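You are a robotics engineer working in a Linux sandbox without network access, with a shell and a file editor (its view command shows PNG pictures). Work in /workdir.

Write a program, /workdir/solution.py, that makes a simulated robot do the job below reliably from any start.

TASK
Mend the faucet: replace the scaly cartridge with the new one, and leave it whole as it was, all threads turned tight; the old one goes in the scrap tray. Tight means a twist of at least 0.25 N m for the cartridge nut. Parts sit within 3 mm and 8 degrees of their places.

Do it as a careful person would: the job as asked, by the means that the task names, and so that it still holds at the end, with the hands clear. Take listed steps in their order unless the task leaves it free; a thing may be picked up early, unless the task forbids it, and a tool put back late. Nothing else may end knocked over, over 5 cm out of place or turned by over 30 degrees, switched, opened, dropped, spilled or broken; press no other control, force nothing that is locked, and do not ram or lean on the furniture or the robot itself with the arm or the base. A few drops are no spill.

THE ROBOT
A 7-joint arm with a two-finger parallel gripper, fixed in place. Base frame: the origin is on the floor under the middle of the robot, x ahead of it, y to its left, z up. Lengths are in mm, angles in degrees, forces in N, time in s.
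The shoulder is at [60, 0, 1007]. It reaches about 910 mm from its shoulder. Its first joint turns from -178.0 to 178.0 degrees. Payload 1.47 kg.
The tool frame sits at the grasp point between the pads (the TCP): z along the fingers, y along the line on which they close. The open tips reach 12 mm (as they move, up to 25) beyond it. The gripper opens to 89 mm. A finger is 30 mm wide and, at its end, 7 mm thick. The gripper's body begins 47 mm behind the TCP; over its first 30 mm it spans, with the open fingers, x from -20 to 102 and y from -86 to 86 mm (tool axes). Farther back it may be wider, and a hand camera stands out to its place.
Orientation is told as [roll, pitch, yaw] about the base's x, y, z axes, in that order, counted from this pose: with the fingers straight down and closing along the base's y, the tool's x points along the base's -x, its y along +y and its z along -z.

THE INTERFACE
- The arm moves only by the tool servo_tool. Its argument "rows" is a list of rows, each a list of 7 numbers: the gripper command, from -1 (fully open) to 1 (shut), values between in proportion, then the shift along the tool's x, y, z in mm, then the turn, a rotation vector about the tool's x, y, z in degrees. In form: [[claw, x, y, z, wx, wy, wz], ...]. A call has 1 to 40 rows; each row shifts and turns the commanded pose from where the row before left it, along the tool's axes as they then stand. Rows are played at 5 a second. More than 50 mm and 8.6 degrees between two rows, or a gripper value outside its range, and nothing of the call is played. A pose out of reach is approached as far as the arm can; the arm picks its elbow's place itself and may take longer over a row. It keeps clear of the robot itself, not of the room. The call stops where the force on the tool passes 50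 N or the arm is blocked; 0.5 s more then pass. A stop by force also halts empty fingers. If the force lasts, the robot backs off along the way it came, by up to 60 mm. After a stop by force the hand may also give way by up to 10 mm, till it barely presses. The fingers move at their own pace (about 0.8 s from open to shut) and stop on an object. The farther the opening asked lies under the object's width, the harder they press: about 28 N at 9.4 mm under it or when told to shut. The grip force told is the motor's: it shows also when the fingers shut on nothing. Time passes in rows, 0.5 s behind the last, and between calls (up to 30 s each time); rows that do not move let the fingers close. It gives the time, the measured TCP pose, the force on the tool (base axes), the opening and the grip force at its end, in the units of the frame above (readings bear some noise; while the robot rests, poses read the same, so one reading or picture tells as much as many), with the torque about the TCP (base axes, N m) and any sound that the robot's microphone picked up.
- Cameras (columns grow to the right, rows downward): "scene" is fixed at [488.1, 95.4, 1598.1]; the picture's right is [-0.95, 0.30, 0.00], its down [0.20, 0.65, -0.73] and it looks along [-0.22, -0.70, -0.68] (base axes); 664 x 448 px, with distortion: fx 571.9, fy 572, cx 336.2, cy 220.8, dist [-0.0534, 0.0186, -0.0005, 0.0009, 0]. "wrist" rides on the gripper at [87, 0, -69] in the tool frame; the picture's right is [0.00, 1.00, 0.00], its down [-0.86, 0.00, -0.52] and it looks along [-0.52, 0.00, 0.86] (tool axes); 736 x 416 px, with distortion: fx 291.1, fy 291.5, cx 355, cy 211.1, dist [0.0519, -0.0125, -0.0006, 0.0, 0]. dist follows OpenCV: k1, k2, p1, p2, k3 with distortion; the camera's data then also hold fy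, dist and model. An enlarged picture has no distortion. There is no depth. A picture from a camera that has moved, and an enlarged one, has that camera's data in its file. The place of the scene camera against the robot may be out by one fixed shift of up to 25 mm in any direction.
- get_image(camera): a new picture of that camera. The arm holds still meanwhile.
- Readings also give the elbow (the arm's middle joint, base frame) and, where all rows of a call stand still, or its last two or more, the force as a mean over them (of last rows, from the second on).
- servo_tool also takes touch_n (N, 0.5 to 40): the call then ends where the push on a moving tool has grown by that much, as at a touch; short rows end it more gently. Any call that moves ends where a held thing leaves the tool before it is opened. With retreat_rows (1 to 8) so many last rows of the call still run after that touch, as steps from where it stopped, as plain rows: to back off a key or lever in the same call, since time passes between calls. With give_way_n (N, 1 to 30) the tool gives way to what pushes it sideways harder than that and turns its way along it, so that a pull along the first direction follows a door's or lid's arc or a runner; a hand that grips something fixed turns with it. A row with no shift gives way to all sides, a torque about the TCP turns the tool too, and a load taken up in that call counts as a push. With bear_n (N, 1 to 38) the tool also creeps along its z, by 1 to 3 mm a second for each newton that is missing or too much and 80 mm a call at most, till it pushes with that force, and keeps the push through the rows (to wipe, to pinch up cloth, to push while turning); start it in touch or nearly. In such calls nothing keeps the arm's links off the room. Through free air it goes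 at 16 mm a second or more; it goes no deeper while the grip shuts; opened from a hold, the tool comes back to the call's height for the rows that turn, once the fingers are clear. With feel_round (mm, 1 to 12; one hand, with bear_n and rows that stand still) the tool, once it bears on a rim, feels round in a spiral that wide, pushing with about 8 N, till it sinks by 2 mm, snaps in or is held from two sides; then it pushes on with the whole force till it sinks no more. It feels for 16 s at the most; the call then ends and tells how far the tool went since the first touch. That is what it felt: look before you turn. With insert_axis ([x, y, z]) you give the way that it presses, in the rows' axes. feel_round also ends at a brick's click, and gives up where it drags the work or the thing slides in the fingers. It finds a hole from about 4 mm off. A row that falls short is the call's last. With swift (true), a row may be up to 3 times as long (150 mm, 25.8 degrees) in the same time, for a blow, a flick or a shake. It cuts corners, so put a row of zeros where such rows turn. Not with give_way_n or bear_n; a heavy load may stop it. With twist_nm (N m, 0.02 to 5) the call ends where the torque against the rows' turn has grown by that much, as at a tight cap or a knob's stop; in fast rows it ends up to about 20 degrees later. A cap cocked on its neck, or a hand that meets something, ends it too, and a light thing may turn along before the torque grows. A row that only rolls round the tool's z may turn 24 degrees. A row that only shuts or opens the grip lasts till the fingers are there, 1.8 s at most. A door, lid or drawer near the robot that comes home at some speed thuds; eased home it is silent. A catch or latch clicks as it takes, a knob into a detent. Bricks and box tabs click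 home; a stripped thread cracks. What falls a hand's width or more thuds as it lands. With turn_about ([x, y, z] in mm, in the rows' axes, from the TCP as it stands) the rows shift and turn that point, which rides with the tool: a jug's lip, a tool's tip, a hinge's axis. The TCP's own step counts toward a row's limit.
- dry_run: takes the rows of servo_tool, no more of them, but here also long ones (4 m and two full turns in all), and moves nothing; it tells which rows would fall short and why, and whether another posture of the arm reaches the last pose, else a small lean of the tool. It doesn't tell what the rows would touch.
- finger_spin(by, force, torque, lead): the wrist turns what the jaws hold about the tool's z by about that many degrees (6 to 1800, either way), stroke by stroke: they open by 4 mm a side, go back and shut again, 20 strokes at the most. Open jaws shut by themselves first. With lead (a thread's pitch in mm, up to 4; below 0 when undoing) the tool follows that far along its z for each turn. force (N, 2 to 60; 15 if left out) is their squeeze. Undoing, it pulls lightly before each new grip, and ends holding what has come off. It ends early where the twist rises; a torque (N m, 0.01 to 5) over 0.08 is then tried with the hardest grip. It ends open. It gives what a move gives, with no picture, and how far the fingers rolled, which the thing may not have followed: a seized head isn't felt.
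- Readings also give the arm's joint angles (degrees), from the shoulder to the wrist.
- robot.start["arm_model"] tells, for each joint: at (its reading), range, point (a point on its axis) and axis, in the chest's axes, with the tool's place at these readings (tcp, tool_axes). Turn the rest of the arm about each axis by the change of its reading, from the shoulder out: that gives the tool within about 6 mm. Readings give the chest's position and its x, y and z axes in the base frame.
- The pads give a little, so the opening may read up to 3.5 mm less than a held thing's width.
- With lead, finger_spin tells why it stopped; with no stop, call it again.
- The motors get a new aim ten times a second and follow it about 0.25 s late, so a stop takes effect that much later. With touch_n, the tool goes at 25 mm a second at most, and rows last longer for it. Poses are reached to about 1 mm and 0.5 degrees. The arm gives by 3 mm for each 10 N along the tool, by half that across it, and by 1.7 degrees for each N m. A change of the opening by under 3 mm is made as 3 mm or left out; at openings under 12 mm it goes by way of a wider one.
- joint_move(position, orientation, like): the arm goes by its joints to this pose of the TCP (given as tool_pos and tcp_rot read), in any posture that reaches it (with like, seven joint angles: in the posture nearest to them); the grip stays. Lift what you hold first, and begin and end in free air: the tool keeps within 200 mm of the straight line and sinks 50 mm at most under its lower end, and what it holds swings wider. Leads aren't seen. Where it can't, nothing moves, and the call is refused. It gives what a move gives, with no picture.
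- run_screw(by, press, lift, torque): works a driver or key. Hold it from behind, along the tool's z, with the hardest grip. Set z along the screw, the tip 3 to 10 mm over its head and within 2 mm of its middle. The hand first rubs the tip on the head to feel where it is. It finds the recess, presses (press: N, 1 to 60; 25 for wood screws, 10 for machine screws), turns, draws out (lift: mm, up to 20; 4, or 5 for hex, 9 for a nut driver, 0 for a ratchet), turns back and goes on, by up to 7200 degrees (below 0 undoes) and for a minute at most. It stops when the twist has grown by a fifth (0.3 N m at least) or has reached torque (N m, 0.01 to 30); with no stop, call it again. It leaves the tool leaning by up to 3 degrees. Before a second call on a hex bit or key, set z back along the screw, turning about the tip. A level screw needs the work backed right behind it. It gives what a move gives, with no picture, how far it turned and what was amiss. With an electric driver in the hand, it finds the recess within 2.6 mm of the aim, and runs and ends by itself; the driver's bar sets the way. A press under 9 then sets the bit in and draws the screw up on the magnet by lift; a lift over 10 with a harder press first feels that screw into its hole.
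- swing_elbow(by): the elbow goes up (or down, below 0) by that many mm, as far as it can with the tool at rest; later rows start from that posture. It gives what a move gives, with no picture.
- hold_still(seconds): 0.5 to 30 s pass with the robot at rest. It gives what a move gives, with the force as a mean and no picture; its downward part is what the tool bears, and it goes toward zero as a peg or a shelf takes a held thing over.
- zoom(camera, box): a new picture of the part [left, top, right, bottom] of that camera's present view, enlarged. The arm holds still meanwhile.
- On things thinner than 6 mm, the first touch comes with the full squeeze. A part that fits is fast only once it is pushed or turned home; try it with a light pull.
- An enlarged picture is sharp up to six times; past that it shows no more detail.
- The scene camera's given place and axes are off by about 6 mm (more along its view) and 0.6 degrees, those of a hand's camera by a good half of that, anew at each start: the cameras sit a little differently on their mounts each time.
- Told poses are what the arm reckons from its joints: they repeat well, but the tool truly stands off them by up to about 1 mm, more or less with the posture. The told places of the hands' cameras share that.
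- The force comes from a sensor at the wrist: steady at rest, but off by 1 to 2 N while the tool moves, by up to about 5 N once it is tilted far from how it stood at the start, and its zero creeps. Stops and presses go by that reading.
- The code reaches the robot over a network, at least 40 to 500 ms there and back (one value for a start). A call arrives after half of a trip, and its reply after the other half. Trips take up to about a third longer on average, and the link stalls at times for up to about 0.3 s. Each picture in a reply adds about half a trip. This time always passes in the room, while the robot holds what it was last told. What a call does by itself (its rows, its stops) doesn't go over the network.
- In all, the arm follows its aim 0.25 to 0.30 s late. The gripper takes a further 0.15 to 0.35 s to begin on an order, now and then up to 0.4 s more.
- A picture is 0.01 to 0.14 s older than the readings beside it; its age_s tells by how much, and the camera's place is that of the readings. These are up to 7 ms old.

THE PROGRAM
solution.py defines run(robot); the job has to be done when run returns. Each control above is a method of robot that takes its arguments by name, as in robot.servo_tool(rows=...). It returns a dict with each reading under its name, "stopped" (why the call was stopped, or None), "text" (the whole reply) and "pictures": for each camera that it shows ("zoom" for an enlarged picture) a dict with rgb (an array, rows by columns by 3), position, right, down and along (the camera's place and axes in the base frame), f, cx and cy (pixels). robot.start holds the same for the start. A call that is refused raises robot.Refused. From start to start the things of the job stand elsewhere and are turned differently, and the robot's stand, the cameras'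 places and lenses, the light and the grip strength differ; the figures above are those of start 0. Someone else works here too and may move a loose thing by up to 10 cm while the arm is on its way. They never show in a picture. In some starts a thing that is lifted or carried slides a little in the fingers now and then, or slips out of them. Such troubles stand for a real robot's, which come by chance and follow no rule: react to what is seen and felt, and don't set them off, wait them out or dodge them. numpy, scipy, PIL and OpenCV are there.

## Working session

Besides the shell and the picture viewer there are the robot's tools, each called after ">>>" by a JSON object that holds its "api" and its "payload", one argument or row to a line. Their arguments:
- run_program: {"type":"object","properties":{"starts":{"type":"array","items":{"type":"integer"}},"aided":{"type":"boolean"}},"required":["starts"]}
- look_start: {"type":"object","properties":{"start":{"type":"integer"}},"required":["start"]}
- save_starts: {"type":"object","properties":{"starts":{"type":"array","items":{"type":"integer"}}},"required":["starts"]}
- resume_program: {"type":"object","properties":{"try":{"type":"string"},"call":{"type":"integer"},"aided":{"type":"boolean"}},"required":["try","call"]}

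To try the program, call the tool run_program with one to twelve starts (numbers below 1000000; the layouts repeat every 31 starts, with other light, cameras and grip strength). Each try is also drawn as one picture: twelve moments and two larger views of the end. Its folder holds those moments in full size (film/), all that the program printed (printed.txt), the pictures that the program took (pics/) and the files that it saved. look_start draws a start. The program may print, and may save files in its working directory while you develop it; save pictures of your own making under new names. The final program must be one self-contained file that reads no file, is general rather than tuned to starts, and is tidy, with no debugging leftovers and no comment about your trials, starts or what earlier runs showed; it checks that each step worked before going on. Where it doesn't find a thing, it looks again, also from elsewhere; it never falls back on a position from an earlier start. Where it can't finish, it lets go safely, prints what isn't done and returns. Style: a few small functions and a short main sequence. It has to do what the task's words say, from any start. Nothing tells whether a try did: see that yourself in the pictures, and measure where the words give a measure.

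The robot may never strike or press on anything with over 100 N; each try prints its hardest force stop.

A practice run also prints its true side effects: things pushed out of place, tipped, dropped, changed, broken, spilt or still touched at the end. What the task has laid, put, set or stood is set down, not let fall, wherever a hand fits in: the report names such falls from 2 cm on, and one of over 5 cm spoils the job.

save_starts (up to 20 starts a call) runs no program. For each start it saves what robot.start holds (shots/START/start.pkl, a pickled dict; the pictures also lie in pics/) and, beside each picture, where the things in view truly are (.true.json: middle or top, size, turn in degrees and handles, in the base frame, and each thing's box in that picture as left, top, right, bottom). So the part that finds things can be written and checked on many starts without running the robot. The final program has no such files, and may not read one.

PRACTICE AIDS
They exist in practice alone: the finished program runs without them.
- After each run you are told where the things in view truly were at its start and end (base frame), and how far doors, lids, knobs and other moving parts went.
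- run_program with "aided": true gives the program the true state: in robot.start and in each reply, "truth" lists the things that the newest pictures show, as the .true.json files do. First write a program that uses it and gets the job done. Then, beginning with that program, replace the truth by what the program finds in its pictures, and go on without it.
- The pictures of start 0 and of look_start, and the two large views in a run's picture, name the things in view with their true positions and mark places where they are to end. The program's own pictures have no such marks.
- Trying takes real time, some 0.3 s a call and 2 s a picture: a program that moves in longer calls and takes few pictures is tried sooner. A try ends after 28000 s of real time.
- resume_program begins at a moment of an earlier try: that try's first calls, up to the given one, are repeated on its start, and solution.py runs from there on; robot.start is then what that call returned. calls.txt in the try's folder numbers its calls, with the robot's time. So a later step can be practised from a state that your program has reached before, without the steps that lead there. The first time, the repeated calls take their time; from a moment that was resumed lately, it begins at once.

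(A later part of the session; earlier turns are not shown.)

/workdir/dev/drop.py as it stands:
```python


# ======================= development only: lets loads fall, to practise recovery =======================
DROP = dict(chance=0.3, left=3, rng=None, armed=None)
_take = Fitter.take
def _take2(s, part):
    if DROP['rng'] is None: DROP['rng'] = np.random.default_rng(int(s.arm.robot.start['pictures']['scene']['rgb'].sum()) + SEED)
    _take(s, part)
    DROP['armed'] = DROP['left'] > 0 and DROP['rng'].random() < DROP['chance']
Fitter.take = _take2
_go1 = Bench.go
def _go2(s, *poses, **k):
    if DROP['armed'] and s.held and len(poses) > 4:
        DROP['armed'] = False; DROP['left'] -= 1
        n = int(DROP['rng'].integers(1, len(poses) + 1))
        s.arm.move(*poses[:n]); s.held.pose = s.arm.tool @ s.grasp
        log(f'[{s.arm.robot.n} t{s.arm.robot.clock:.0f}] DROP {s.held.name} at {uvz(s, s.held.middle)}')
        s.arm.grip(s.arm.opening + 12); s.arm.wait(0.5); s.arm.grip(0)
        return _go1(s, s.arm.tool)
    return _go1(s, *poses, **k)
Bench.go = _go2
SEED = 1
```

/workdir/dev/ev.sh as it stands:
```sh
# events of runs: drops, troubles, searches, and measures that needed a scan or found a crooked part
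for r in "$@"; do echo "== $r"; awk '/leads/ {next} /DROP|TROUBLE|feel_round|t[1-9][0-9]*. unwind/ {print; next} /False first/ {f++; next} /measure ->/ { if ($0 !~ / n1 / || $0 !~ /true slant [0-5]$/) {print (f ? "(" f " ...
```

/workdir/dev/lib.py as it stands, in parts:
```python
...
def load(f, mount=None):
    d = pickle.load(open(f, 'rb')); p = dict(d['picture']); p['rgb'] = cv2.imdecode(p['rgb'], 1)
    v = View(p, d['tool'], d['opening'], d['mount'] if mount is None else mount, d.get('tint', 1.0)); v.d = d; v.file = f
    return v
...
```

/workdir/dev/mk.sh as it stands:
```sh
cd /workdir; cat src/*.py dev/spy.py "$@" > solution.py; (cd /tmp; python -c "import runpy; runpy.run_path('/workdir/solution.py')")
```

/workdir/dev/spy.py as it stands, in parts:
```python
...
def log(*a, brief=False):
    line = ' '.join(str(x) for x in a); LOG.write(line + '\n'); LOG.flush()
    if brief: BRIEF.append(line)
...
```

```bash
cd /workdir && for s in $(seq 60 71); do r=runs/031_start$s; echo "== $s: $(grep 'spin ->' $r/log.txt | tail -1 | sed 's/.*spin -> //' | cut -c1-150)"; done; python - <<'E'
import pickle,glob
for s in range(60,72):
    fs=sorted(glob.glob(f'/workdir/runs/031_start{s}/v*.pkl')); last={}
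    for f in fs:
        last.update(pickle.load(open(f,'rb'))['truth'])
    print(s,{k[:9]:(last[k]['centre'],last[k].get('tilt')) for k in ('new cartridge','cartridge nut','cover ring') if k in last})
E
grep -c snap runs/031_start6*/log.txt | head -3; grep -i "snap" runs/031_start60/log.txt | cut -c1-220; grep -n -i "finger_spin" runs/031_start60/calls.txt | cut -c1-260
```

```text
== 60: the twist at the wrist rose to the torque asked for [469.5, -357.6, 979.4] 
== 61: the twist at the wrist rose to the torque asked for [470.1, -499.0, 977.4] 
== 62: the twist at the wrist rose to the torque asked for [507.9, -460.8, 974.9] 
== 63: the twist at the wrist rose to the torque asked for [576.0, -392.5, 977.7] 
== 64: the twist at the wrist rose to the torque asked for [470.9, -498.6, 980.2] 
== 65: the twist at the wrist rose to the torque asked for [540.9, -356.9, 978.5] 
== 66: the twist at the wrist rose to the torque asked for [469.1, -427.8, 980.1] 
== 67: the twist at the wrist rose to the torque asked for [505.8, -463.2, 978.1] 
== 68: the twist at the wrist rose to the torque asked for [576.7, -391.8, 979.9] 
== 69: the twist at the wrist rose to the torque asked for [399.5, -428.1, 980.3] 
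== 70: the twist at the wrist rose to the torque asked for [435.0, -463.2, 978.2] 
== 71: the twist at the wrist rose to the torque asked for [541.5, -427.6, 979.7] 
60 {'new cartr': ([470.0, -357.0, 950.0], 0), 'cartridge': ([470.0, -357.0, 953.0], 0), 'cover rin': ([470.0, -357.0, 960.0], 0)}
61 {'new cartr': ([470.0, -499.0, 950.0], 0), 'cartridge': ([470.0, -499.0, 953.0], 0), 'cover rin': ([470.0, -499.0, 960.0], 0)}
62 {'new cartr': ([506.0, -463.0, 950.0], 0), 'cartridge': ([506.0, -463.0, 953.0], 0), 'cover rin': ([506.0, -463.0, 960.0], 0)}
63 {'new cartr': ([576.0, -392.0, 950.0], 0), 'cartridge': ([576.0, -392.0, 953.0], 0), 'cover rin': ([576.0, -392.0, 960.0], 0)}
64 {'new cartr': ([470.0, -499.0, 950.0], 0), 'cartridge': ([470.0, -499.0, 953.0], 0), 'cover rin': ([470.0, -499.0, 960.0], 0)}
65 {'new cartr': ([541.0, -357.0, 950.0], 0), 'cartridge': ([541.0, -357.0, 953.0], 0), 'cover rin': ([541.0, -357.0, 960.0], 0)}
66 {'new cartr': ([470.0, -428.0, 950.0], 0), 'cartridge': ([470.0, -428.0, 953.0], 0), 'cover rin': ([470.0, -428.0, 960.0], 0)}
67 {'new cartr': ([506.0, -463.0, 950.0], 0), 'cartridge': ([506.0, -463.0, 953.0], 0), 'cover rin': ([506.0, -463.0, 960.0], 0)}
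68 {'new cartr': ([577.0, -393.0, 950.0], 0), 'cartridge': ([576.0, -392.0, 953.0], 0), 'cover rin': ([576.0, -392.0, 960.0], 0)}
69 {'new cartr': ([399.0, -427.0, 950.0], 0), 'cartridge': ([399.0, -428.0, 953.0], 0), 'cover rin': ([399.0, -428.0, 960.0], 0)}
70 {'new cartr': ([435.0, -463.0, 950.0], 0), 'cartridge': ([435.0, -463.0, 953.0], 0), 'cover rin': ([435.0, -463.0, 960.0], 0)}
71 {'new cartr': ([541.0, -428.0, 950.0], 0), 'cartridge': ([541.0, -428.0, 953.0], 0), 'cover rin': ([541.0, -428.0, 960.0], 0)}
runs/031_start60/log.txt:2
runs/031_start61/log.txt:2
runs/031_start62/log.txt:2
[171 t506] persist =========== snap_on the cover ring
[195 t554]   go -> 1 [  0.   -1.4 174.1] sw -27 err [ -0.   -0.1 -30.4   0.1   0.2  -0.3] F [-0.5, 0.9, 1.7] w 30.7 J [-22  14 -22  96   6  71  23] TOUCH snap
87:87 223.5 s finger_spin
88:88 256.9 s finger_spin
164:164 471.4 s finger_spin
165:165 498.9 s finger_spin
```

```bash
cd /workdir && sed -i 's/chance=0.3, left=3/chance=0.35, left=3/' dev/drop.py && sh dev/mk.sh dev/drop.py
```

```text
(no output)
```

>>> {"api": "run_program", "payload": {
  "starts": [72,73,74,75,76,77,78,79,80,81],
  "aided": true
}}

```text
start 72: the program ran to its end; ended at 855 s after 337 calls; force stops 0; side effects: none; picture: runs/032_start72/film.png
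truly, at the start (base frame, mm): new cartridge middle [528.0, -299.0, 860.0], turned 138.0 degrees; faucet handle middle [599.0, -369.0, 983.0], turned -135.0 degrees; cover ring middle [576.0, -392.0, 960.0], turned -135.0 degrees; mixer scrap top [442.0, -493.0, 824.0], turned -173.0 degrees
truly, at the end (base frame, mm): new cartridge middle [576.0, -393.0, 950.0], turned 135.0 degrees; faucet handle middle [706.0, -207.0, 834.0], turned -140.0 degrees; cartridge nut middle [576.0, -392.0, 953.0], turned 96.0 degrees; cover ring middle [499.0, -460.0, 842.0], turned -4.0 degrees; scaly cartridge middle [442.0, -492.0, 864.0], turned -140.0 degrees; mixer scrap top [442.0, -493.0, 824.0], turned -173.0 degrees; scrap tray middle [442.0, -493.0, 831.0], turned -173.0 degrees; hair dryer middle [691.0, -721.0, 853.0], turned -135.0 degrees; sprung arm of the tongs middle [622.0, -578.0, 828.0], turned to 12.0 degrees (shut 0.0, open 12.0); towel tongs middle [613.0, -549.0, 828.0], turned -135.0 degrees; hair dryer switch middle [659.0, -761.0, 872.0], slid to 0.0 (shut 0.0, open 18.0); spare faucet body middle [597.0, -372.0, 886.0], turned -135.0 degrees
truly, parts that move: sprung arm of the tongs turns from 0 (shut) to 12 (open) degrees: 12 at the start, 12 to 12 on the way, 12 at the end; straightener arm turns from -9 (shut) to 0 (open) degrees: -9 at the start, -9 to -9 on the way, -9 at the end; makeup mirror head turns from 0 (shut) to 35 (open) degrees: -0 at the start, -0 to -0 on the way, -0 at the end; right bench drawer slides from 0 (shut) to 400 (open) mm: 0 at the start, 0 to 0 on the way, 0 at the end; hair dryer switch slides from 0 (shut) to 18 (open) mm: 0 at the start, 0 to 0 on the way, 0 at the end
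Stopped: the fingers did not get hold of the cover ring. Not done: snap the cover ring on; put the handle on; see that the old cartridge is still in the tray
12 troubles

start 73: the program ran to its end; ended at 396 s after 188 calls; force stops 0; side effects: mixer dome on the floor; mixer worn was dropped, not set down; picture: runs/032_start73/film.png
truly, at the start (base frame, mm): new cartridge middle [432.0, -376.0, 860.0], turned 132.0 degrees; faucet handle middle [529.0, -440.0, 983.0], turned -135.0 degrees; cover ring middle [506.0, -463.0, 960.0], turned -135.0 degrees; mixer scrap top [355.0, -566.0, 824.0], turned -165.0 degrees
truly, at the end (base frame, mm): new cartridge middle [432.0, -376.0, 860.0], turned 132.0 degrees; faucet handle middle [656.0, -287.0, 834.0], turned -119.0 degrees; cartridge nut middle [566.0, -284.0, 830.0], turned 1.0 degrees; scaly cartridge middle [429.0, -558.0, 838.0], turned 25.0 degrees; mixer scrap top [354.0, -566.0, 824.0], turned -166.0 degrees; scrap tray middle [354.0, -566.0, 831.0], turned -166.0 degrees; spare faucet body middle [526.0, -443.0, 886.0], turned -135.0 degrees; towel tongs middle [542.0, -620.0, 828.0], turned -135.0 degrees; sprung arm of the tongs middle [551.0, -649.0, 828.0], turned to 12.0 degrees (shut 0.0, open 12.0); lipstick cap middle [686.0, -502.0, 871.0], turned -135.0 degrees; lipstick middle [686.0, -502.0, 853.0], turned -135.0 degrees; makeup sponge middle [746.0, -463.0, 834.0]
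truly, parts that move: sprung arm of the tongs turns from 0 (shut) to 12 (open) degrees: 12 at the start, 12 to 12 on the way, 12 at the end; straightener arm turns from -9 (shut) to 0 (open) degrees: -9 at the start, -9 to -9 on the way, -9 at the end; makeup mirror head turns from 0 (shut) to 35 (open) degrees: -0 at the start, -0 to -0 on the way, -0 at the end; hair dryer switch slides from 0 (shut) to 18 (open) mm: 0 at the start, 0 to 0 on the way, 0 at the end
Stopped: there is no room to grip the old cartridge. Not done: put the old cartridge in the tray; put in the new cartridge; screw the nut tight; snap the cover ring on; put the handle on; see that the old cartridge is still in the tray
13 troubles

start 74: the program ran to its end; ended at 631 s after 258 calls; force stops 0; side effects: none; picture: runs/032_start74/film.png
truly, at the start (base frame, mm): new cartridge middle [393.0, -424.0, 860.0], turned 108.0 degrees; faucet handle middle [564.0, -405.0, 983.0], turned -135.0 degrees; cover ring middle [541.0, -428.0, 960.0], turned -135.0 degrees; mixer scrap top [468.0, -575.0, 824.0], turned 27.0 degrees
truly, at the end (base frame, mm): new cartridge middle [541.0, -427.0, 950.0], turned 124.0 degrees; faucet handle middle [596.0, -372.0, 927.0], turned -131.0 degrees; cartridge nut middle [541.0, -428.0, 953.0], turned -41.0 degrees; cover ring middle [685.0, -384.0, 828.0], turned 155.0 degrees; scaly cartridge middle [467.0, -575.0, 864.0], turned -157.0 degrees; mixer scrap top [468.0, -575.0, 824.0], turned 27.0 degrees; lipstick cap middle [721.0, -467.0, 871.0], turned -135.0 degrees; lipstick middle [721.0, -467.0, 853.0], turned -135.0 degrees; spare faucet body middle [561.0, -407.0, 886.0], turned -135.0 degrees; makeup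 sponge middle [781.0, -428.0, 834.0]; face cream lid middle [856.0, -530.0, 866.0], turned -135.0 degrees; towel tongs middle [578.0, -585.0, 828.0], turned -135.0 degrees; face cream jar middle [856.0, -530.0, 844.0], turned -135.0 degrees; wax pot middle [897.0, -362.0, 864.0], turned -155.0 degrees; sprung arm of the tongs middle [586.0, -614.0, 828.0], turned to 12.0 degrees (shut 0.0, open 12.0); straightener arm middle [794.0, -646.0, 872.0], turned to -9.0 degrees (shut -9.0, open 0.0)
truly, parts that move: sprung arm of the tongs turns from 0 (shut) to 12 (open) degrees: 12 at the start, 12 to 12 on the way, 12 at the end; straightener arm turns from -9 (shut) to 0 (open) degrees: -9 at the start, -9 to -9 on the way, -9 at the end; right bench drawer slides from 0 (shut) to 400 (open) mm: 0 at the start, 0 to 0 on the way, 0 at the end; hair dryer switch slides from 0 (shut) to 18 (open) mm: 0 at the start, 0 to 0 on the way, 0 at the end
Stopped: there is no room to grip the cover ring. Not done: snap the cover ring on; put the handle on; see that the old cartridge is still in the tray
13 troubles

start 75: the program ran to its end; ended at 571 s after 199 calls; force stops 0; side effects: mixer handle on the floor; picture: runs/032_start75/film.png
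truly, at the start (base frame, mm): new cartridge middle [238.0, -427.0, 860.0], turned 94.0 degrees; faucet handle middle [387.0, -440.0, 983.0], turned -135.0 degrees; cover ring middle [364.0, -463.0, 960.0], turned -135.0 degrees; mixer scrap top [175.0, -551.0, 824.0], turned -110.0 degrees
truly, at the end (base frame, mm): new cartridge middle [237.0, -427.0, 860.0], turned 94.0 degrees; faucet handle middle [-268.0, -406.0, 13.0], turned 121.0 degrees; cover ring middle [364.0, -463.0, 960.0], turned -135.0 degrees; scaly cartridge middle [364.0, -463.0, 950.0], turned -135.0 degrees; mixer scrap top [175.0, -551.0, 824.0], turned -110.0 degrees; scrap tray middle [175.0, -551.0, 831.0], turned -110.0 degrees
truly, parts that move: sprung arm of the tongs turns from 0 (shut) to 12 (open) degrees: 12 at the start, 12 to 12 on the way, 12 at the end; straightener arm turns from -9 (shut) to 0 (open) degrees: -9 at the start, -9 to -9 on the way, -9 at the end; makeup mirror head turns from 0 (shut) to 35 (open) degrees: -0 at the start, -0 to -0 on the way, -0 at the end; right bench drawer slides from 0 (shut) to 400 (open) mm: 0 at the start, 0 to 0 on the way, 0 at the end; hair dryer switch slides from 0 (shut) to 18 (open) mm: 0 at the start, 0 to 0 on the way, 0 at the end; wax warmer dial turns from 0 (shut) to 180 (open) degrees: 0 at the start, 0 to 0 on the way, 0 at the end; mirror light key slides from 0 (shut) to 3 (open) mm: -0 at the start, -0 to -0 on the way, -0 at the end; middle bench drawer slides from 0 (shut) to 400 (open) mm: 0 at the start, 0 to 0 on the way, 0 at the end
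Stopped: the handle was not found. Not done: take off the handle; take off the cover ring; unscrew the cartridge nut; put the old cartridge in the tray; put in the new cartridge; screw the nut tight; snap the cover ring on; put the handle on; see that the old cartridge is still in the tray
2 troubles

start 76: the program ran to its end; ended at 719 s after 285 calls; force stops 0; side effects: bench lipstick tipped; bench lipstick was pushed out of place; picture: runs/032_start76/film.png
truly, at the start (base frame, mm): new cartridge middle [381.0, -335.0, 860.0], turned -62.0 degrees; faucet handle middle [529.0, -299.0, 983.0], turned -135.0 degrees; cover ring middle [506.0, -322.0, 960.0], turned -135.0 degrees; mixer scrap top [363.0, -470.0, 824.0], turned -66.0 degrees; spare faucet body middle [526.0, -301.0, 886.0], turned -135.0 degrees
truly, at the end (base frame, mm): faucet handle middle [528.0, -297.0, 983.0], turned -133.0 degrees; cover ring middle [505.0, -321.0, 960.0], turned -128.0 degrees; scaly cartridge middle [365.0, -469.0, 864.0], turned 76.0 degrees; mixer scrap top [363.0, -470.0, 824.0], turned -66.0 degrees; scrap tray middle [363.0, -470.0, 831.0], turned -66.0 degrees; towel tongs middle [542.0, -479.0, 828.0], turned -135.0 degrees; sprung arm of the tongs middle [551.0, -508.0, 828.0], turned to 12.0 degrees (shut 0.0, open 12.0); spare faucet body middle [526.0, -300.0, 886.0], turned -135.0 degrees; hair dryer middle [621.0, -650.0, 853.0], turned -135.0 degrees; hair dryer switch middle [588.0, -691.0, 872.0], slid to 0.0 (shut 0.0, open 18.0); right bench drawer middle [539.0, -394.0, 669.0], slid to 0.0 (shut 0.0, open 400.0); straightener arm middle [759.0, -540.0, 872.0], turned to -9.0 degrees (shut -9.0, open 0.0);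 lipstick middle [758.0, -361.0, 830.0], turned 91.0 degrees; makeup sponge middle [741.0, -317.0, 834.0]
truly, parts that move: sprung arm of the tongs turns from 0 (shut) to 12 (open) degrees: 12 at the start, 12 to 12 on the way, 12 at the end; straightener arm turns from -9 (shut) to 0 (open) degrees: -9 at the start, -9 to -9 on the way, -9 at the end; makeup mirror head turns from 0 (shut) to 35 (open) degrees: -0 at the start, -0 to -0 on the way, -0 at the end; right bench drawer slides from 0 (shut) to 400 (open) mm: 0 at the start, 0 to 0 on the way, 0 at the end; hair dryer switch slides from 0 (shut) to 18 (open) mm: 0 at the start, 0 to 0 on the way, 0 at the end
The faucet is mended and the old cartridge is in the scrap tray.
2 troubles

start 77: the program ran to its end; ended at 486 s after 255 calls; force stops 0; side effects: none; picture: runs/032_start77/film.png
truly, at the start (base frame, mm): new cartridge middle [432.0, -477.0, 860.0], turned -171.0 degrees; faucet handle middle [564.0, -405.0, 983.0], turned -135.0 degrees; cover ring middle [541.0, -428.0, 960.0], turned -135.0 degrees; mixer scrap top [332.0, -517.0, 824.0], turned 48.0 degrees
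truly, at the end (base frame, mm): new cartridge middle [541.0, -427.0, 950.0], turned -156.0 degrees; faucet handle middle [639.0, -289.0, 834.0], turned -110.0 degrees; cartridge nut middle [614.0, -243.0, 830.0], turned -91.0 degrees; cover ring middle [435.0, -547.0, 828.0], turned -81.0 degrees; scaly cartridge middle [330.0, -515.0, 864.0], turned -164.0 degrees; mixer scrap top [332.0, -517.0, 824.0], turned 48.0 degrees; spare faucet body middle [561.0, -407.0, 886.0], turned -135.0 degrees; lipstick cap middle [721.0, -467.0, 871.0], turned -135.0 degrees; lipstick middle [721.0, -467.0, 853.0], turned -135.0 degrees; makeup sponge middle [781.0, -428.0, 834.0]; towel tongs middle [578.0, -585.0, 828.0], turned -135.0 degrees; sprung arm of the tongs middle [586.0, -614.0, 828.0], turned to 12.0 degrees (shut 0.0, open 12.0); scrap tray middle [332.0, -517.0, 831.0], turned 48.0 degrees; face cream jar middle [856.0, -530.0, 844.0], turned -135.0 degrees
truly, parts that move: sprung arm of the tongs turns from 0 (shut) to 12 (open) degrees: 12 at the start, 12 to 12 on the way, 12 at the end; straightener arm turns from -9 (shut) to 0 (open) degrees: -9 at the start, -9 to -9 on the way, -9 at the end; makeup mirror head turns from 0 (shut) to 35 (open) degrees: -0 at the start, -0 to -0 on the way, -0 at the end; hair dryer switch slides from 0 (shut) to 18 (open) mm: 0 at the start, 0 to 0 on the way, 0 at the end
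Stopped: there is no room to grip the cartridge nut. Not done: screw the nut tight; snap the cover ring on; put the handle on; see that the old cartridge is still in the tray
15 troubles

start 78: the program ran to its end; ended at 648 s after 289 calls; force stops 0; side effects: none; picture: runs/032_start78/film.png
truly, at the start (base frame, mm): new cartridge middle [389.0, -489.0, 860.0], turned 119.0 degrees; faucet handle middle [529.0, -440.0, 983.0], turned -135.0 degrees; cover ring middle [506.0, -463.0, 960.0], turned -135.0 degrees; mixer scrap top [367.0, -667.0, 824.0], turned -122.0 degrees
truly, at the end (base frame, mm): faucet handle middle [529.0, -440.0, 983.0], turned -135.0 degrees; cover ring middle [506.0, -463.0, 960.0], turned 109.0 degrees; scaly cartridge middle [371.0, -667.0, 864.0], turned -156.0 degrees; mixer scrap top [367.0, -667.0, 824.0], turned -122.0 degrees; scrap tray middle [367.0, -667.0, 831.0], turned -122.0 degrees; sprung arm of the tongs middle [551.0, -649.0, 828.0], turned to 12.0 degrees (shut 0.0, open 12.0); towel tongs middle [542.0, -620.0, 828.0], turned -135.0 degrees; hair dryer middle [621.0, -791.0, 853.0], turned -135.0 degrees; hair dryer switch middle [588.0, -832.0, 872.0], slid to 0.0 (shut 0.0, open 18.0); spare faucet body middle [526.0, -443.0, 886.0], turned -135.0 degrees; lipstick cap middle [686.0, -502.0, 871.0], turned -135.0 degrees; lipstick middle [686.0, -502.0, 853.0], turned -135.0 degrees; right bench drawer middle [539.0, -536.0, 669.0], slid to 0.0 (shut 0.0, open 400.0); straightener arm middle [759.0, -681.0, 872.0], turned to -9.0 degrees (shut -9.0, open 0.0)
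truly, parts that move: sprung arm of the tongs turns from 0 (shut) to 12 (open) degrees: 12 at the start, 12 to 12 on the way, 12 at the end; straightener arm turns from -9 (shut) to 0 (open) degrees: -9 at the start, -9 to -9 on the way, -9 at the end; right bench drawer slides from 0 (shut) to 400 (open) mm: 0 at the start, 0 to 0 on the way, 0 at the end; hair dryer switch slides from 0 (shut) to 18 (open) mm: 0 at the start, 0 to 0 on the way, 0 at the end
The faucet is mended and the old cartridge is in the scrap tray.
3 troubles

start 79: the program ran to its end; ended at 462 s after 199 calls; force stops 0; side effects: mixer worn was dropped, not set down; picture: runs/032_start79/film.png
truly, at the start (base frame, mm): new cartridge middle [364.0, -413.0, 860.0], turned 146.0 degrees; faucet handle middle [493.0, -334.0, 983.0], turned -135.0 degrees; cover ring middle [470.0, -357.0, 960.0], turned -135.0 degrees; mixer scrap top [319.0, -524.0, 824.0], turned -127.0 degrees; spare faucet body middle [491.0, -337.0, 886.0], turned -135.0 degrees
truly, at the end (base frame, mm): new cartridge middle [359.0, -412.0, 860.0], turned 144.0 degrees; faucet handle middle [663.0, -207.0, 834.0], turned -113.0 degrees; cartridge nut middle [409.0, -466.0, 830.0], turned 68.0 degrees; cover ring middle [575.0, -178.0, 828.0], turned -105.0 degrees; scaly cartridge middle [389.0, -425.0, 838.0], turned -44.0 degrees; mixer scrap top [319.0, -524.0, 824.0], turned -127.0 degrees; spare faucet body middle [491.0, -337.0, 886.0], turned -135.0 degrees; scrap tray middle [319.0, -524.0, 831.0], turned -127.0 degrees; towel tongs middle [507.0, -514.0, 828.0], turned -135.0 degrees; sprung arm of the tongs middle [516.0, -543.0, 828.0], turned to 12.0 degrees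 (shut 0.0, open 12.0); lipstick cap middle [651.0, -396.0, 871.0], turned -135.0 degrees; lipstick middle [651.0, -396.0, 853.0], turned -135.0 degrees; hair dryer middle [585.0, -685.0, 853.0], turned -135.0 degrees; right bench drawer middle [504.0, -430.0, 669.0], slid to 0.0 (shut 0.0, open 400.0); makeup sponge middle [711.0, -357.0, 834.0]; hair dryer switch middle [553.0, -726.0, 872.0], slid to 0.0 (shut 0.0, open 18.0)
truly, parts that move: sprung arm of the tongs turns from 0 (shut) to 12 (open) degrees: 12 at the start, 12 to 12 on the way, 12 at the end; straightener arm turns from -9 (shut) to 0 (open) degrees: -9 at the start, -9 to -9 on the way, -9 at the end; right bench drawer slides from 0 (shut) to 400 (open) mm: 0 at the start, 0 to 0 on the way, 0 at the end; hair dryer switch slides from 0 (shut) to 18 (open) mm: 0 at the start, 0 to 0 on the way, 0 at the end
Stopped: there is no room to grip the old cartridge. Not done: put the old cartridge in the tray; put in the new cartridge; screw the nut tight; snap the cover ring on; put the handle on; see that the old cartridge is still in the tray
12 troubles

start 80: the program ran to its end; ended at 785 s after 314 calls; force stops 0; side effects: none; picture: runs/032_start80/film.png
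truly, at the start (base frame, mm): new cartridge middle [309.0, -477.0, 860.0], turned 35.0 degrees; faucet handle middle [458.0, -511.0, 983.0], turned -135.0 degrees; cover ring middle [435.0, -534.0, 960.0], turned -135.0 degrees; mixer scrap top [314.0, -636.0, 824.0], turned 66.0 degrees; spare faucet body middle [455.0, -513.0, 886.0], turned -135.0 degrees; scrap tray middle [314.0, -636.0, 831.0], turned 66.0 degrees
truly, at the end (base frame, mm): new cartridge middle [435.0, -534.0, 950.0], turned 52.0 degrees; faucet handle middle [568.0, -479.0, 837.0], turned -69.0 degrees; cartridge nut middle [435.0, -534.0, 953.0], turned -44.0 degrees; cover ring middle [601.0, -357.0, 828.0], turned 72.0 degrees; scaly cartridge middle [314.0, -634.0, 864.0], turned -149.0 degrees; mixer scrap top [314.0, -636.0, 824.0], turned 66.0 degrees; spare faucet body middle [455.0, -513.0, 886.0], turned -135.0 degrees; towel tongs middle [472.0, -691.0, 828.0], turned -135.0 degrees; sprung arm of the tongs middle [480.0, -720.0, 828.0], turned to 12.0 degrees (shut 0.0, open 12.0); scrap tray middle [314.0, -636.0, 831.0], turned 66.0 degrees; hair dryer middle [550.0, -862.0, 853.0], turned -135.0 degrees
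truly, parts that move: sprung arm of the tongs turns from 0 (shut) to 12 (open) degrees: 12 at the start, 12 to 12 on the way, 12 at the end; straightener arm turns from -9 (shut) to 0 (open) degrees: -9 at the start, -9 to -9 on the way, -9 at the end; makeup mirror head turns from 0 (shut) to 35 (open) degrees: -0 at the start, -0 to -0 on the way, -0 at the end; hair dryer switch slides from 0 (shut) to 18 (open) mm: 0 at the start, 0 to 0 on the way, 0 at the end
Stopped: the fingers did not get hold of the cover ring. Not done: snap the cover ring on; put the handle on; see that the old cartridge is still in the tray
14 troubles

start 81: the program ran to its end; ended at 532 s after 220 calls; force stops 0; side effects: none; picture: runs/032_start81/film.png
truly, at the start (base frame, mm): new cartridge middle [429.0, -394.0, 860.0], turned 110.0 degrees; faucet handle middle [564.0, -405.0, 983.0], turned -135.0 degrees; cover ring middle [541.0, -428.0, 960.0], turned -135.0 degrees; mixer scrap top [339.0, -541.0, 824.0], turned -154.0 degrees; scrap tray middle [339.0, -541.0, 831.0], turned -154.0 degrees
truly, at the end (base frame, mm): faucet handle middle [564.0, -404.0, 983.0], turned -135.0 degrees; cover ring middle [541.0, -428.0, 960.0], turned 176.0 degrees; scaly cartridge middle [342.0, -545.0, 864.0], turned -169.0 degrees; mixer scrap top [339.0, -541.0, 824.0], turned -154.0 degrees; scrap tray middle [339.0, -541.0, 831.0], turned -154.0 degrees; spare faucet body middle [561.0, -407.0, 886.0], turned -135.0 degrees; towel tongs middle [578.0, -585.0, 828.0], turned -135.0 degrees; sprung arm of the tongs middle [586.0, -614.0, 828.0], turned to 12.0 degrees (shut 0.0, open 12.0); hair dryer middle [656.0, -756.0, 853.0], turned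 -135.0 degrees; hair dryer switch middle [624.0, -797.0, 872.0], slid to 0.0 (shut 0.0, open 18.0); lipstick cap middle [721.0, -467.0, 871.0], turned -135.0 degrees; right bench drawer middle [575.0, -500.0, 669.0], slid to 0.0 (shut 0.0, open 400.0); lipstick middle [721.0, -467.0, 853.0], turned -135.0 degrees
truly, parts that move: sprung arm of the tongs turns from 0 (shut) to 12 (open) degrees: 12 at the start, 12 to 12 on the way, 12 at the end; straightener arm turns from -9 (shut) to 0 (open) degrees: -9 at the start, -9 to -9 on the way, -9 at the end; right bench drawer slides from 0 (shut) to 400 (open) mm: 0 at the start, 0 to 0 on the way, 0 at the end; hair dryer switch slides from 0 (shut) to 18 (open) mm: 0 at the start, 0 to 0 on the way, 0 at the end
The faucet is mended and the old cartridge is in the scrap tray.
0 troubles
```

```bash
cd /workdir && sh dev/ev.sh 032_start72 032_start73 032_start74 032_start75 | grep -v "true slant [0-9]$" | cut -c1-160
```

```text
== 032_start72
[189] DROP the cover ring at [-38.9 -0.7 192.8]
[193] !! go: the cover ring slipped out of the fingers
[199] cover ring v199 True first 0.37 best 0.60 n29 [70. -2.7 118.7] slant 85.5 yaw -135 | err [129.8 113.8 95.9] true slant 134
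(1 misses) [201] cover ring v201 True first 0.29 best 0.55 n29 [-382.8 -60.6 27.2] slant 94.3 yaw -133 | err [-153.7 -244. 4.5] true slant 134
[202] cover ring v202 True first 0.53 best 0.53 n29 [-106.9 9.4 8.9] slant 11.1 yaw 0 | err [-5.2 -1.2 -13.9] true slant 134
[205] cover ring v205 True first 0.21 best 0.56 n29 [73.2 -18.4 112.9] slant 88.8 yaw -135 | err [143. 104.9 90.1] true slant 134
[210] !! reach_for: the fingers did not get hold of the cover ring
[215] cover ring v215 True first 0.20 best 0.53 n29 [74. -25.1 109.3] slant 76.0 yaw -126 | err [148.3 100.6 86.5] true slant 134
[219] !! reach_for: the fingers did not get hold of the cover ring
[224] cover ring v224 True first 0.22 best 0.53 n29 [75.3 -25.7 97.9] slant 66.6 yaw -125 | err [149.6 101.1 75.1] true slant 134
[224] !! reach_for: there is no room to grip the cover ring
(4 misses) [236] cover ring v236 True first 0.40 best 0.61 n29 [-120.3 13.6 -9.5] slant 28.9 yaw 5 | err [-17.8 -9.1 -32.3] true slant 134
[239] cover ring v239 True first 0.55 best 0.61 n29 [-114.3 14.7 2.2] slant 52.1 yaw 1 | err [-14.3 -4. -20.6] true slant 134
[239] !! reach_for: there is no room to grip the cover ring
(2 misses) [250] cover ring v250 True first 0.13 best 0.54 n29 [-443.1 -49.9 25.3] slant 95.0 yaw -133 | err [-202.9 -278.4 2.5] true slant 134
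(1 misses) [254] cover ring v254 True first 0.05 best 0.54 n29 [-441.2 -66.9 18.3] slant 94.5 yaw -134 | err [-189.6 -289.2 -4.5] true slant 134
[264] cover ring v264 True first 0.06 best 0.58 n29 [-441.3 -86.7 30.4] slant 91.5 yaw -134 | err [-175.9 -303.5 7.6] true slant 134
[275] cover ring v275 True first 0.09 best 0.52 n29 [-459.6 -87.4 23.1] slant 132.9 yaw -104 | err [-188.5 -316.8 0.4] true slant 134
[286] cover ring v286 True first 0.09 best 0.57 n29 [-455.7 -102.4 35.3] slant 90.5 yaw -135 | err [-175.2 -324.8 12.5] true slant 134
[298] cover ring v298 True first 0.58 best 0.58 n29 [-463.5 -111.8 43.3] slant 89.9 yaw -135 | err [-174.3 -337. 20.5] true slant 134
[310] cover ring v310 True first 0.59 best 0.59 n29 [-466.9 -110.2 43.8] slant 90.3 yaw -135 | err [-177.8 -338.3 21.] true slant 134
(1 misses) [324] cover ring v324 True first 0.47 best 0.55 n29 [-419.4 -55.2 24.] slant 83.5 yaw 134 | err [-182.3 -265.6 1.2] true slant 134
[325] cover ring v325 True first 0.40 best 0.55 n29 [-514.7 -88.7 36.3] slant 81.9 yaw -41 | err [-227. -356.2 13.5] true slant 134
[326] cover ring v326 True first 0.28 best 0.53 n29 [-397.1 -33.3 22.8] slant 89.7 yaw 99 | err [-181.6 -234.4 0.] true slant 134
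[329] cover ring v329 True first 0.08 best 0.57 n29 [-413.3 -55.6 24.1] slant 94.7 yaw -135 | err [-177.6 -261.7 1.3] true slant 134
== 032_start73
[70] DROP the cover ring at [20.9 0.2 192.7]
[74] !! go: the cover ring slipped out of the fingers
[80] cover ring v80 True first 0.67 best 0.67 n1 [252.6 24.7 26.1] slant 89.4 yaw 62 | err [144.1 170. -86.5] true slant 87
[81] cover ring v81 True first 0.51 best 0.52 n29 [32. 5.8 109.4] slant 88.7 yaw 134 | err [1.3 0.8 -3.1] true slant 87
[82] cover ring v82 True first 0.38 best 0.61 n29 [77.2 -3.1 126.3] slant 86.1 yaw -131 | err [39.6 26.4 13.8] true slant 87
(1 misses) [86] cover ring v86 True first 0.25 best 0.76 n29 [239.7 19.9 19.] slant 120.9 yaw 71 | err [138.4 157.5 -93.5] true slant 87
[119] DROP the old cartridge at [-53.9 9.9 183.9]
[123] !! go: the old cartridge slipped out of the fingers
[129] old cartridge v129 True first 0.76 best 0.76 n1 [-122.5 -14.2 19.8] slant 90.7 yaw 24 | err [1.2 0.8 0.2] true slant 90
(3 misses) [135] old cartridge v135 True first 0.79 best 0.79 n1 [-122.6 -15.7 19.9] slant 90.4 yaw 25 | err [2.1 -0.4 0.3] true slant 90
[135] !! reach_for: there is no room to grip the old cartridge
[140] old cartridge v140 True first 0.78 best 0.78 n1 [-122.8 -15.8 19.7] slant 90.5 yaw 25 | err [2.1 -0.6 0.2] true slant 90
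[140] !! reach_for: there is no room to grip the old cartridge
[145] old cartridge v145 True first 0.78 best 0.78 n1 [-122.8 -15.7 19.7] slant 90.5 yaw 25 | err [2.1 -0.5 0.2] true slant 90
[150] old cartridge v150 True first 0.78 best 0.78 n1 [-122.8 -15.4 19.7] slant 90.5 yaw 25 | err [1.8 -0.3 0.2] true slant 90
[155] old cartridge v155 True first 0.79 best 0.79 n1 [-122.8 -15.5 19.8] slant 90.4 yaw 25 | err [1.9 -0.4 0.3] true slant 90
[160] old cartridge v160 True first 0.78 best 0.78 n1 [-122.6 -15.6 19.8] slant 90.5 yaw 25 | err [2.1 -0.3 0.3] true slant 90
[165] old cartridge v165 True first 0.81 best 0.81 n1 [-123. -15.7 19.8] slant 90.5 yaw 25 | err [1.9 -0.7 0.2] true slant 90
[170] old cartridge v170 True first 0.78 best 0.78 n1 [-122.7 -15.6 20.] slant 90.5 yaw 25 | err [2. -0.4 0.5] true slant 90
[175] old cartridge v175 True first 0.79 best 0.79 n1 [-122.9 -15.7 20.] slant 90.4 yaw 25 | err [2. -0.5 0.5] true slant 90
[180] old cartridge v180 True first 0.79 best 0.79 n1 [-122.6 -15.6 19.8] slant 90.5 yaw 25 | err [2.1 -0.4 0.3] true slant 90
[185] old cartridge v185 True first 0.79 best 0.79 n1 [-122.8 -15.6 19.9] slant 90.5 yaw 25 | err [2. -0.4 0.4] true slant 90
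== 032_start74
[52] DROP the handle at [79.2 -0.1 175.7]
[56] !! go: the handle slipped out of the fingers
[190] DROP the cover ring at [133. 5.7 151.5]
[194] !! go: the cover ring slipped out of the fingers
[200] cover ring v200 True first 0.60 best 0.68 n29 [133.4 -71.7 9.6] slant 174.0 yaw 0 | err [-0.3 -0.5 1.6] true slant 180
(2 misses) [205] cover ring v205 True first 0.71 best 0.71 n1 [134.7 -71.8 9.1] slant 179.2 yaw -4 | err [0.7 0.3 1.1] true slant 180
[205] !! reach_for: there is no room to grip the cover ring
[210] cover ring v210 True first 0.73 best 0.73 n1 [134.5 -72. 9.3] slant 178.9 yaw -2 | err [0.6 0. 1.3] true slant 180
[210] !! reach_for: there is no room to grip the cover ring
[215] cover ring v215 True first 0.74 best 0.74 n1 [134.3 -72. 9.1] slant 178.9 yaw -2 | err [0.5 -0.1 1.1] true slant 180
[220] cover ring v220 True first 0.75 best 0.75 n1 [134.2 -71.7 9.3] slant 178.8 yaw -0 | err [0.3 0. 1.3] true slant 180
[225] cover ring v225 True first 0.74 best 0.74 n1 [133.8 -71.9 9.] slant 179.8 yaw -2 | err [0.1 -0.4 1.] true slant 180
[230] cover ring v230 True first 0.74 best 0.74 n1 [134.5 -71.8 9.3] slant 178.6 yaw 0 | err [0.5 0.2 1.3] true slant 180
[235] cover ring v235 True first 0.73 best 0.73 n1 [133.7 -71.8 9.1] slant 179.9 yaw -1 | err [-0. -0.5 1.1] true slant 180
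[240] cover ring v240 True first 0.75 best 0.75 n1 [134.3 -71.8 9.3] slant 178.9 yaw 0 | err [0.4 0. 1.3] true slant 180
[245] cover ring v245 True first 0.74 best 0.74 n1 [134.2 -71.9 9.2] slant 179.3 yaw 5 | err [0.4 -0.1 1.2] true slant 180
[250] cover ring v250 True first 0.72 best 0.72 n1 [134.4 -71.6 8.8] slant 179.1 yaw 5 | err [0.3 0.2 0.8] true slant 180
[255] cover ring v255 True first 0.73 best 0.73 n1 [134.4 -71.9 8.9] slant 179.0 yaw 4 | err [0.5 0. 0.9] true slant 180
== 032_start75
[51] DROP the handle at [1.8 0.8 200.]
[55] !! go: the handle slipped out of the fingers
(12 misses) [79] handle v79 True first 0.47 best 0.55 n29 [-77. 41.7 29.3] slant 90.4 yaw -157 | err [520.5 -92.2 819.2] true slant 179
(24 misses) [119] handle v119 True first 0.33 best 0.56 n29 [-513.2 186.8 11.8] slant 81.2 yaw 153 | err [124.1 -274.5 788.9] true slant 179
(9 misses) [136] handle v136 True first 0.23 best 0.53 n29 [6.2 -0.3 161.3] slant 6.1 yaw 46 | err [658.3 -28.6 963.9] true slant 179
(6 misses) [150] handle v150 True first 0.55 best 0.60 n29 [-99.5 50.3 9.5] slant 90.3 yaw -157 | err [498.9 -101.2 799.4] true slant 179
(24 misses) [190] handle v190 True first 0.39 best 0.54 n29 [-509.9 193.8 12.8] slant 81.2 yaw 178 | err [129.4 -279.9 787.3] true slant 179
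[194] unwind UNWIND [54.9, -24.2, -139.6, 67.2, -18.7, 73.8, 9.2]
[198] !! find: the handle was not found
```

```bash
cd /workdir && sh dev/ev.sh 032_start76 032_start77 032_start79 032_start80 | grep -v "true slant [0-9]$" | cut -c1-160; cat dev/bench.py dev/show.py
```

```text
== 032_start76
[60] DROP the handle at [35. -19.3 198.]
[64] !! go: the handle slipped out of the fingers
[68] unwind UNWIND [-175.3, -47.6, 92.6, 50.7, 49.5, 112.3, -98.8]
[131] DROP the old cartridge at [-93. -2.4 184.2]
[135] !! go: the old cartridge slipped out of the fingers
(4 misses) [147] old cartridge v147 True first 0.17 best 0.64 n29 [-68.5 0.5 35.8] slant 46.1 yaw 136 | err [-1.2 -0.9 -3.1] true slant 45
(1 misses) [151] old cartridge v151 True first 0.70 best 0.70 n1 [-68.3 0.7 39.1] slant 45.2 yaw 136 | err [-1.2 -0.6 0.2] true slant 45
[157] old cartridge v157 True first 0.77 best 0.77 n1 HELD lean 67.3 [-68.3 0.8 54.8] slant 45.4 yaw 136 | err [-1.3 -0.6 -1.1] true slant 45
[158] old cartridge v158 True first 0.76 best 0.76 n1 HELD lean 67.2 [-68.3 0.9 54.8] slant 45.3 yaw 136 | err [-1.3 -0.5 -1.2] true slant 45
[165] unwind UNWIND [64.9, 19.1, -68.0, 97.8, 130.2, -39.1, -98.0]
== 032_start77
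[50] DROP the handle at [175.6 -0.8 124.4]
[54] !! go: the handle slipped out of the fingers
[98] DROP the cartridge nut at [165.6 39.5 111.7]
[102] !! go: the cartridge nut slipped out of the fingers
[137] DROP the old cartridge at [-154. -0.7 109.2]
[141] !! go: the old cartridge slipped out of the fingers
[197] !! reach_for: there is no room to grip the cartridge nut
[202] !! reach_for: there is no room to grip the cartridge nut
== 032_start79
[112] DROP the old cartridge at [-50. -28.3 184.6]
[116] !! go: the old cartridge slipped out of the fingers
[135] DROP the old cartridge at [-50.4 -27.5 184.3]
[139] !! go: the old cartridge slipped out of the fingers
[145] old cartridge v145 True first 0.71 best 0.71 n1 [-105.7 8.7 17.7] slant 90.7 yaw -44 | err [-0.4 -0.2 -0.8] true slant 90
(3 misses) [151] old cartridge v151 True first 0.68 best 0.68 n1 [-105. 9.3 17.2] slant 89.9 yaw -44 | err [-0.4 0.7 -1.3] true slant 90
[151] !! reach_for: there is no room to grip the old cartridge
[156] old cartridge v156 True first 0.69 best 0.69 n1 [-104.9 9.4 17.2] slant 89.9 yaw -44 | err [-0.4 0.9 -1.3] true slant 90
[156] !! reach_for: there is no room to grip the old cartridge
[161] old cartridge v161 True first 0.71 best 0.71 n1 [-105.3 9.1 17.4] slant 90.0 yaw -44 | err [-0.4 0.3 -1.1] true slant 90
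[166] old cartridge v166 True first 0.68 best 0.68 n1 [-105.2 9.3 17.3] slant 89.8 yaw -44 | err [-0.5 0.5 -1.2] true slant 90
[171] old cartridge v171 True first 0.71 best 0.71 n1 [-105.2 9.3 17.3] slant 89.8 yaw -44 | err [-0.5 0.6 -1.2] true slant 90
[176] old cartridge v176 True first 0.67 best 0.67 n1 [-105.2 9.3 17.3] slant 89.8 yaw -44 | err [-0.5 0.5 -1.2] true slant 90
[181] old cartridge v181 True first 0.71 best 0.71 n1 [-105. 9.5 17.2] slant 89.8 yaw -44 | err [-0.6 0.8 -1.2] true slant 90
[186] old cartridge v186 True first 0.70 best 0.70 n1 [-105.1 9.5 17.3] slant 89.9 yaw -44 | err [-0.6 0.8 -1.2] true slant 90
[191] old cartridge v191 True first 0.70 best 0.70 n1 [-105.2 9.5 17.1] slant 89.7 yaw -44 | err [-0.7 0.7 -1.4] true slant 90
[196] old cartridge v196 True first 0.73 best 0.73 n1 [-105.3 9.3 17.4] slant 89.8 yaw -44 | err [-0.6 0.5 -1.1] true slant 90
== 032_start80
[51] DROP the handle at [121.6 -5.8 129.3]
[55] !! go: the handle slipped out of the fingers
(1 misses) [62] handle v62 True first 0.57 best 0.67 n29 [121.2 -84.1 17.2] slant 88.0 yaw 112 | err [-0.2 -0.1 -8.6] true slant 90
(1 misses) [66] handle v66 True first 0.61 best 0.78 n29 [120.4 -83.7 21.7] slant 88.8 yaw 112 | err [-1.5 0.6 1.7] true slant 90
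[118] DROP the old cartridge at [-156. 14. 81.4]
[122] !! go: the old cartridge slipped out of the fingers
[195] DROP the cover ring at [117.1 0.1 122.2]
[199] !! go: the cover ring slipped out of the fingers
(2 misses) [205] cover ring v205 True first 0.59 best 0.59 n29 [242.1 7.5 9.4] slant 178.0 yaw 3 | err [-1.6 -0.2 1.1] true slant 180
[206] cover ring v206 True first 0.20 best 0.63 n29 [90.3 -3.4 121.6] slant 85.2 yaw -134 | err [-101.4 -115. 113.3] true slant 180
[207] cover ring v207 True first 0.40 best 0.56 n29 [88.9 -3.4 120.7] slant 85.1 yaw -134 | err [-102.4 -116. 112.4] true slant 180
[210] cover ring v210 True first 0.64 best 0.64 n1 [88. -2.5 124.] slant 87.7 yaw -134 | err [-103.7 -116. 115.7] true slant 180
[214] !! reach_for: the fingers did not get hold of the cover ring
[219] cover ring v219 True first 0.32 best 0.57 n29 [80.5 -1.4 118.7] slant 87.9 yaw -134 | err [-109.8 -120.5 110.4] true slant 180
[223] !! reach_for: the fingers did not get hold of the cover ring
[228] cover ring v228 True first 0.66 best 0.66 n1 [82.8 -3.7 121.2] slant 85.6 yaw -134 | err [-106.6 -120.5 112.9] true slant 180
[238] cover ring v238 True first 0.67 best 0.67 n1 [83.2 -3.6 122.3] slant 84.8 yaw -134 | err [-106.3 -120.1 114.1] true slant 180
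[247] cover ring v247 True first 0.50 best 0.62 n29 [78.9 -1.8 119.5] slant 87.5 yaw -134 | err [-110.7 -121.9 111.2] true slant 180
[257] cover ring v257 True first 0.48 best 0.59 n29 [83.1 1.8 108.8] slant 81.7 yaw -135 | err [-110.3 -116.4 100.5] true slant 180
[267] cover ring v267 True first 0.46 best 0.68 n29 [75.6 -1.9 122.6] slant 95.7 yaw 46 | err [-112.9 -124.3 114.3] true slant 180
[277] cover ring v277 True first 0.08 best 0.52 n29 [76.2 -21.6 124.3] slant 121.1 yaw 50 | err [-98.6 -137.8 116.] true slant 180
[287] cover ring v287 True first 0.72 best 0.72 n1 [83. -22.2 123.1] slant 124.1 yaw 50 | err [-93.4 -133.5 114.8] true slant 180
[296] cover ring v296 True first 0.56 best 0.58 n29 [94.1 -28.2 135.8] slant 122.1 yaw 50 | err [-81.3 -129.9 127.6] true slant 180
[306] cover ring v306 True first 0.38 best 0.76 n29 [80.9 -23.2 130.7] slant 119.3 yaw 54 | err [-94.2 -135.7 122.5] true slant 180
exec(open('/workdir/dev/lib.py').read())
def bench(run,n):
    m=pickle.load(open(f'/workdir/runs/{run}/m{n:03d}.pkl','rb')); v=load(f'/workdir/runs/{run}/v{n:03d}.pkl')
    class A: pass
    arm=A(); arm.tool=v.tool; arm.opening=v.opening
    b=Fitter(arm)
    for p in (*b.parts,b.faucet,b.tray): p.pose=m['parts'][p.name]
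    part=[p for p in b.parts if p.name==m['part']][0]; part.pose=m['pose']
    b.counter=Counter.__new__(Counter); vars(b.counter).update(pickle.load(open(f'/workdir/runs/{run}/counter.pkl','rb')))
    return b,part,v
# usage: show.py run n1 n2 ... ; draws measured part if there is one
exec(open('/workdir/dev/lib.py').read())
P={p.name:p for p in make_parts()}
ims=[];names=[]
run=sys.argv[1]
for n in sys.argv[2:]:
    if '/' in n: run,n=n.split('/')
    v=load(f'/workdir/runs/{run}/v{int(n):03d}.pkl'); f=f'/workdir/runs/{run}/m{int(n):03d}.pkl'
    b=[]
    if os.path.exists(f):
        m=pickle.load(open(f,'rb'))
        if m['out']: b=[(P[m['part']].shape,m['pose'])]
    ims.append(draw(v,b)); names.append(f'{run} {n}')
sheet(ims,2 if len(ims)<5 else 3,scale=0.8 if len(ims)<5 else 0.6,names=names)
```

```bash
cd /workdir && python - <<'E'
import glob,re
n=0;tot=0
for f in sorted(glob.glob('runs/*/log.txt')):
    L=open(f).read().split('\n'); tot+=1; last=-99
    for i,l in enumerate(L):
        if 'DROP' in l: last=i
        if 'TROUBLE' in l and 'slipped' in l and i-last>2:
            prev=[x for x in L[max(0,i-3):i]]
            tk=[x for x in L[:i] if ' take ' in x][-1:]
            print(f.split('/')[1], l[:75]); print('      ', tk[0][:20] if tk else '', '|', re.sub(' +',' ',prev[-1])[:100]); n+=1
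print(n,tot)
E
```

```text
022_start2 [244 t595] TROUBLE in go: the handle slipped out of the fingers
       [236 t580] take the  | [242 t589] measure -> the handle v242 True first 0.78 best 0.78 n1 HELD lean 0.1 [212.2 4. 23.4] sla
025_start13 [105 t284] TROUBLE in go: the old cartridge slipped out of the fingers
       [99 t269] take the o | [102 t278] go -> 1 [ 0. -0.3 158.5] sw -4 err [ 0.4 -0. 0.2 0.1 0. 0.1] F [-0.5, 0.9, 0.5] w 40.8 
025_start14 [86 t257] TROUBLE in go: the cartridge nut slipped out of the fingers
       [77 t138] take the c | [83 t252] spin -> it has come off its thread and is still held [505.7, -321.5, 987.5] 
025_start14 [129 t464] TROUBLE in go: the old cartridge slipped out of the fingers
       [123 t450] take the  | [126 t458] go -> 1 [ -0.4 -1.2 158.8] sw -20 err [ 0.6 0.3 -0. 0.3 0.2 -0.4] F [0.5, -0.5, 0.3] w 40
026_start13 [71 t116] TROUBLE in go: the cover ring slipped out of the fingers
       [63 t97] take the co | [69 t108] measure -> the cover ring v69 True first 0.89 best 0.89 n1 HELD lean 0.3 [ -1.8 0.9 186.8]
026_start13 [154 t373] TROUBLE in go: the cartridge nut slipped out of the fingers
       [146 t359] take the  | [152 t368] measure -> the cartridge nut v152 True first 0.86 best 0.86 n1 HELD lean 0.3 [190.1 45.9 
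026_start23 [98 t251] TROUBLE in go: the cartridge nut slipped out of the fingers
       [89 t133] take the c | [95 t246] spin -> it has come off its thread and is still held [539.6, -427.8, 989.1] 
027_start29 [112 t270] TROUBLE in go: the old cartridge slipped out of the fingers
       [104 t255] take the  | [110 t265] measure -> the old cartridge v110 True first 0.73 best 0.73 n1 HELD lean -0.9 [ -1.4 -0.1
029_start41 [90 t230] TROUBLE in go: the cartridge nut slipped out of the fingers
       [81 t116] take the c | [87 t226] spin -> it has come off its thread and is still held [577.6, -391.7, 988.6] 
029_start41 [226 t550] TROUBLE in go: the handle slipped out of the fingers
       [218 t537] take the  | [224 t545] measure -> the handle v224 True first 0.81 best 0.81 n1 HELD lean -0.4 [192.4 38. 24.2] s
029_start41 [244 t588] TROUBLE in go: the handle slipped out of the fingers
       [236 t574] take the  | [242 t583] measure -> the handle v242 True first 0.46 best 0.83 n15 HELD lean 17.6 [169.2 49.4 22.3]
029_start47 [112 t282] TROUBLE in go: the old cartridge slipped out of the fingers
       [106 t269] take the  | [109 t276] go -> 1 [ 0.5 0.4 158.9] sw 1 err [ 0.1 -0.4 -0.2 0.2 0. 0.3] F [0.3, 0.1, 0.2] w 40.7 J 
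029_start47 [131 t312] TROUBLE in go: the old cartridge slipped out of the fingers
       [125 t299] take the  | [128 t307] go -> 1 [ 0.2 0.1 158.1] sw 2 err [ 0. -0.4 0.6 0. 0. -0. ] F [0.5, 0.3, 0.1] w 40.7 J [-
13 79
```

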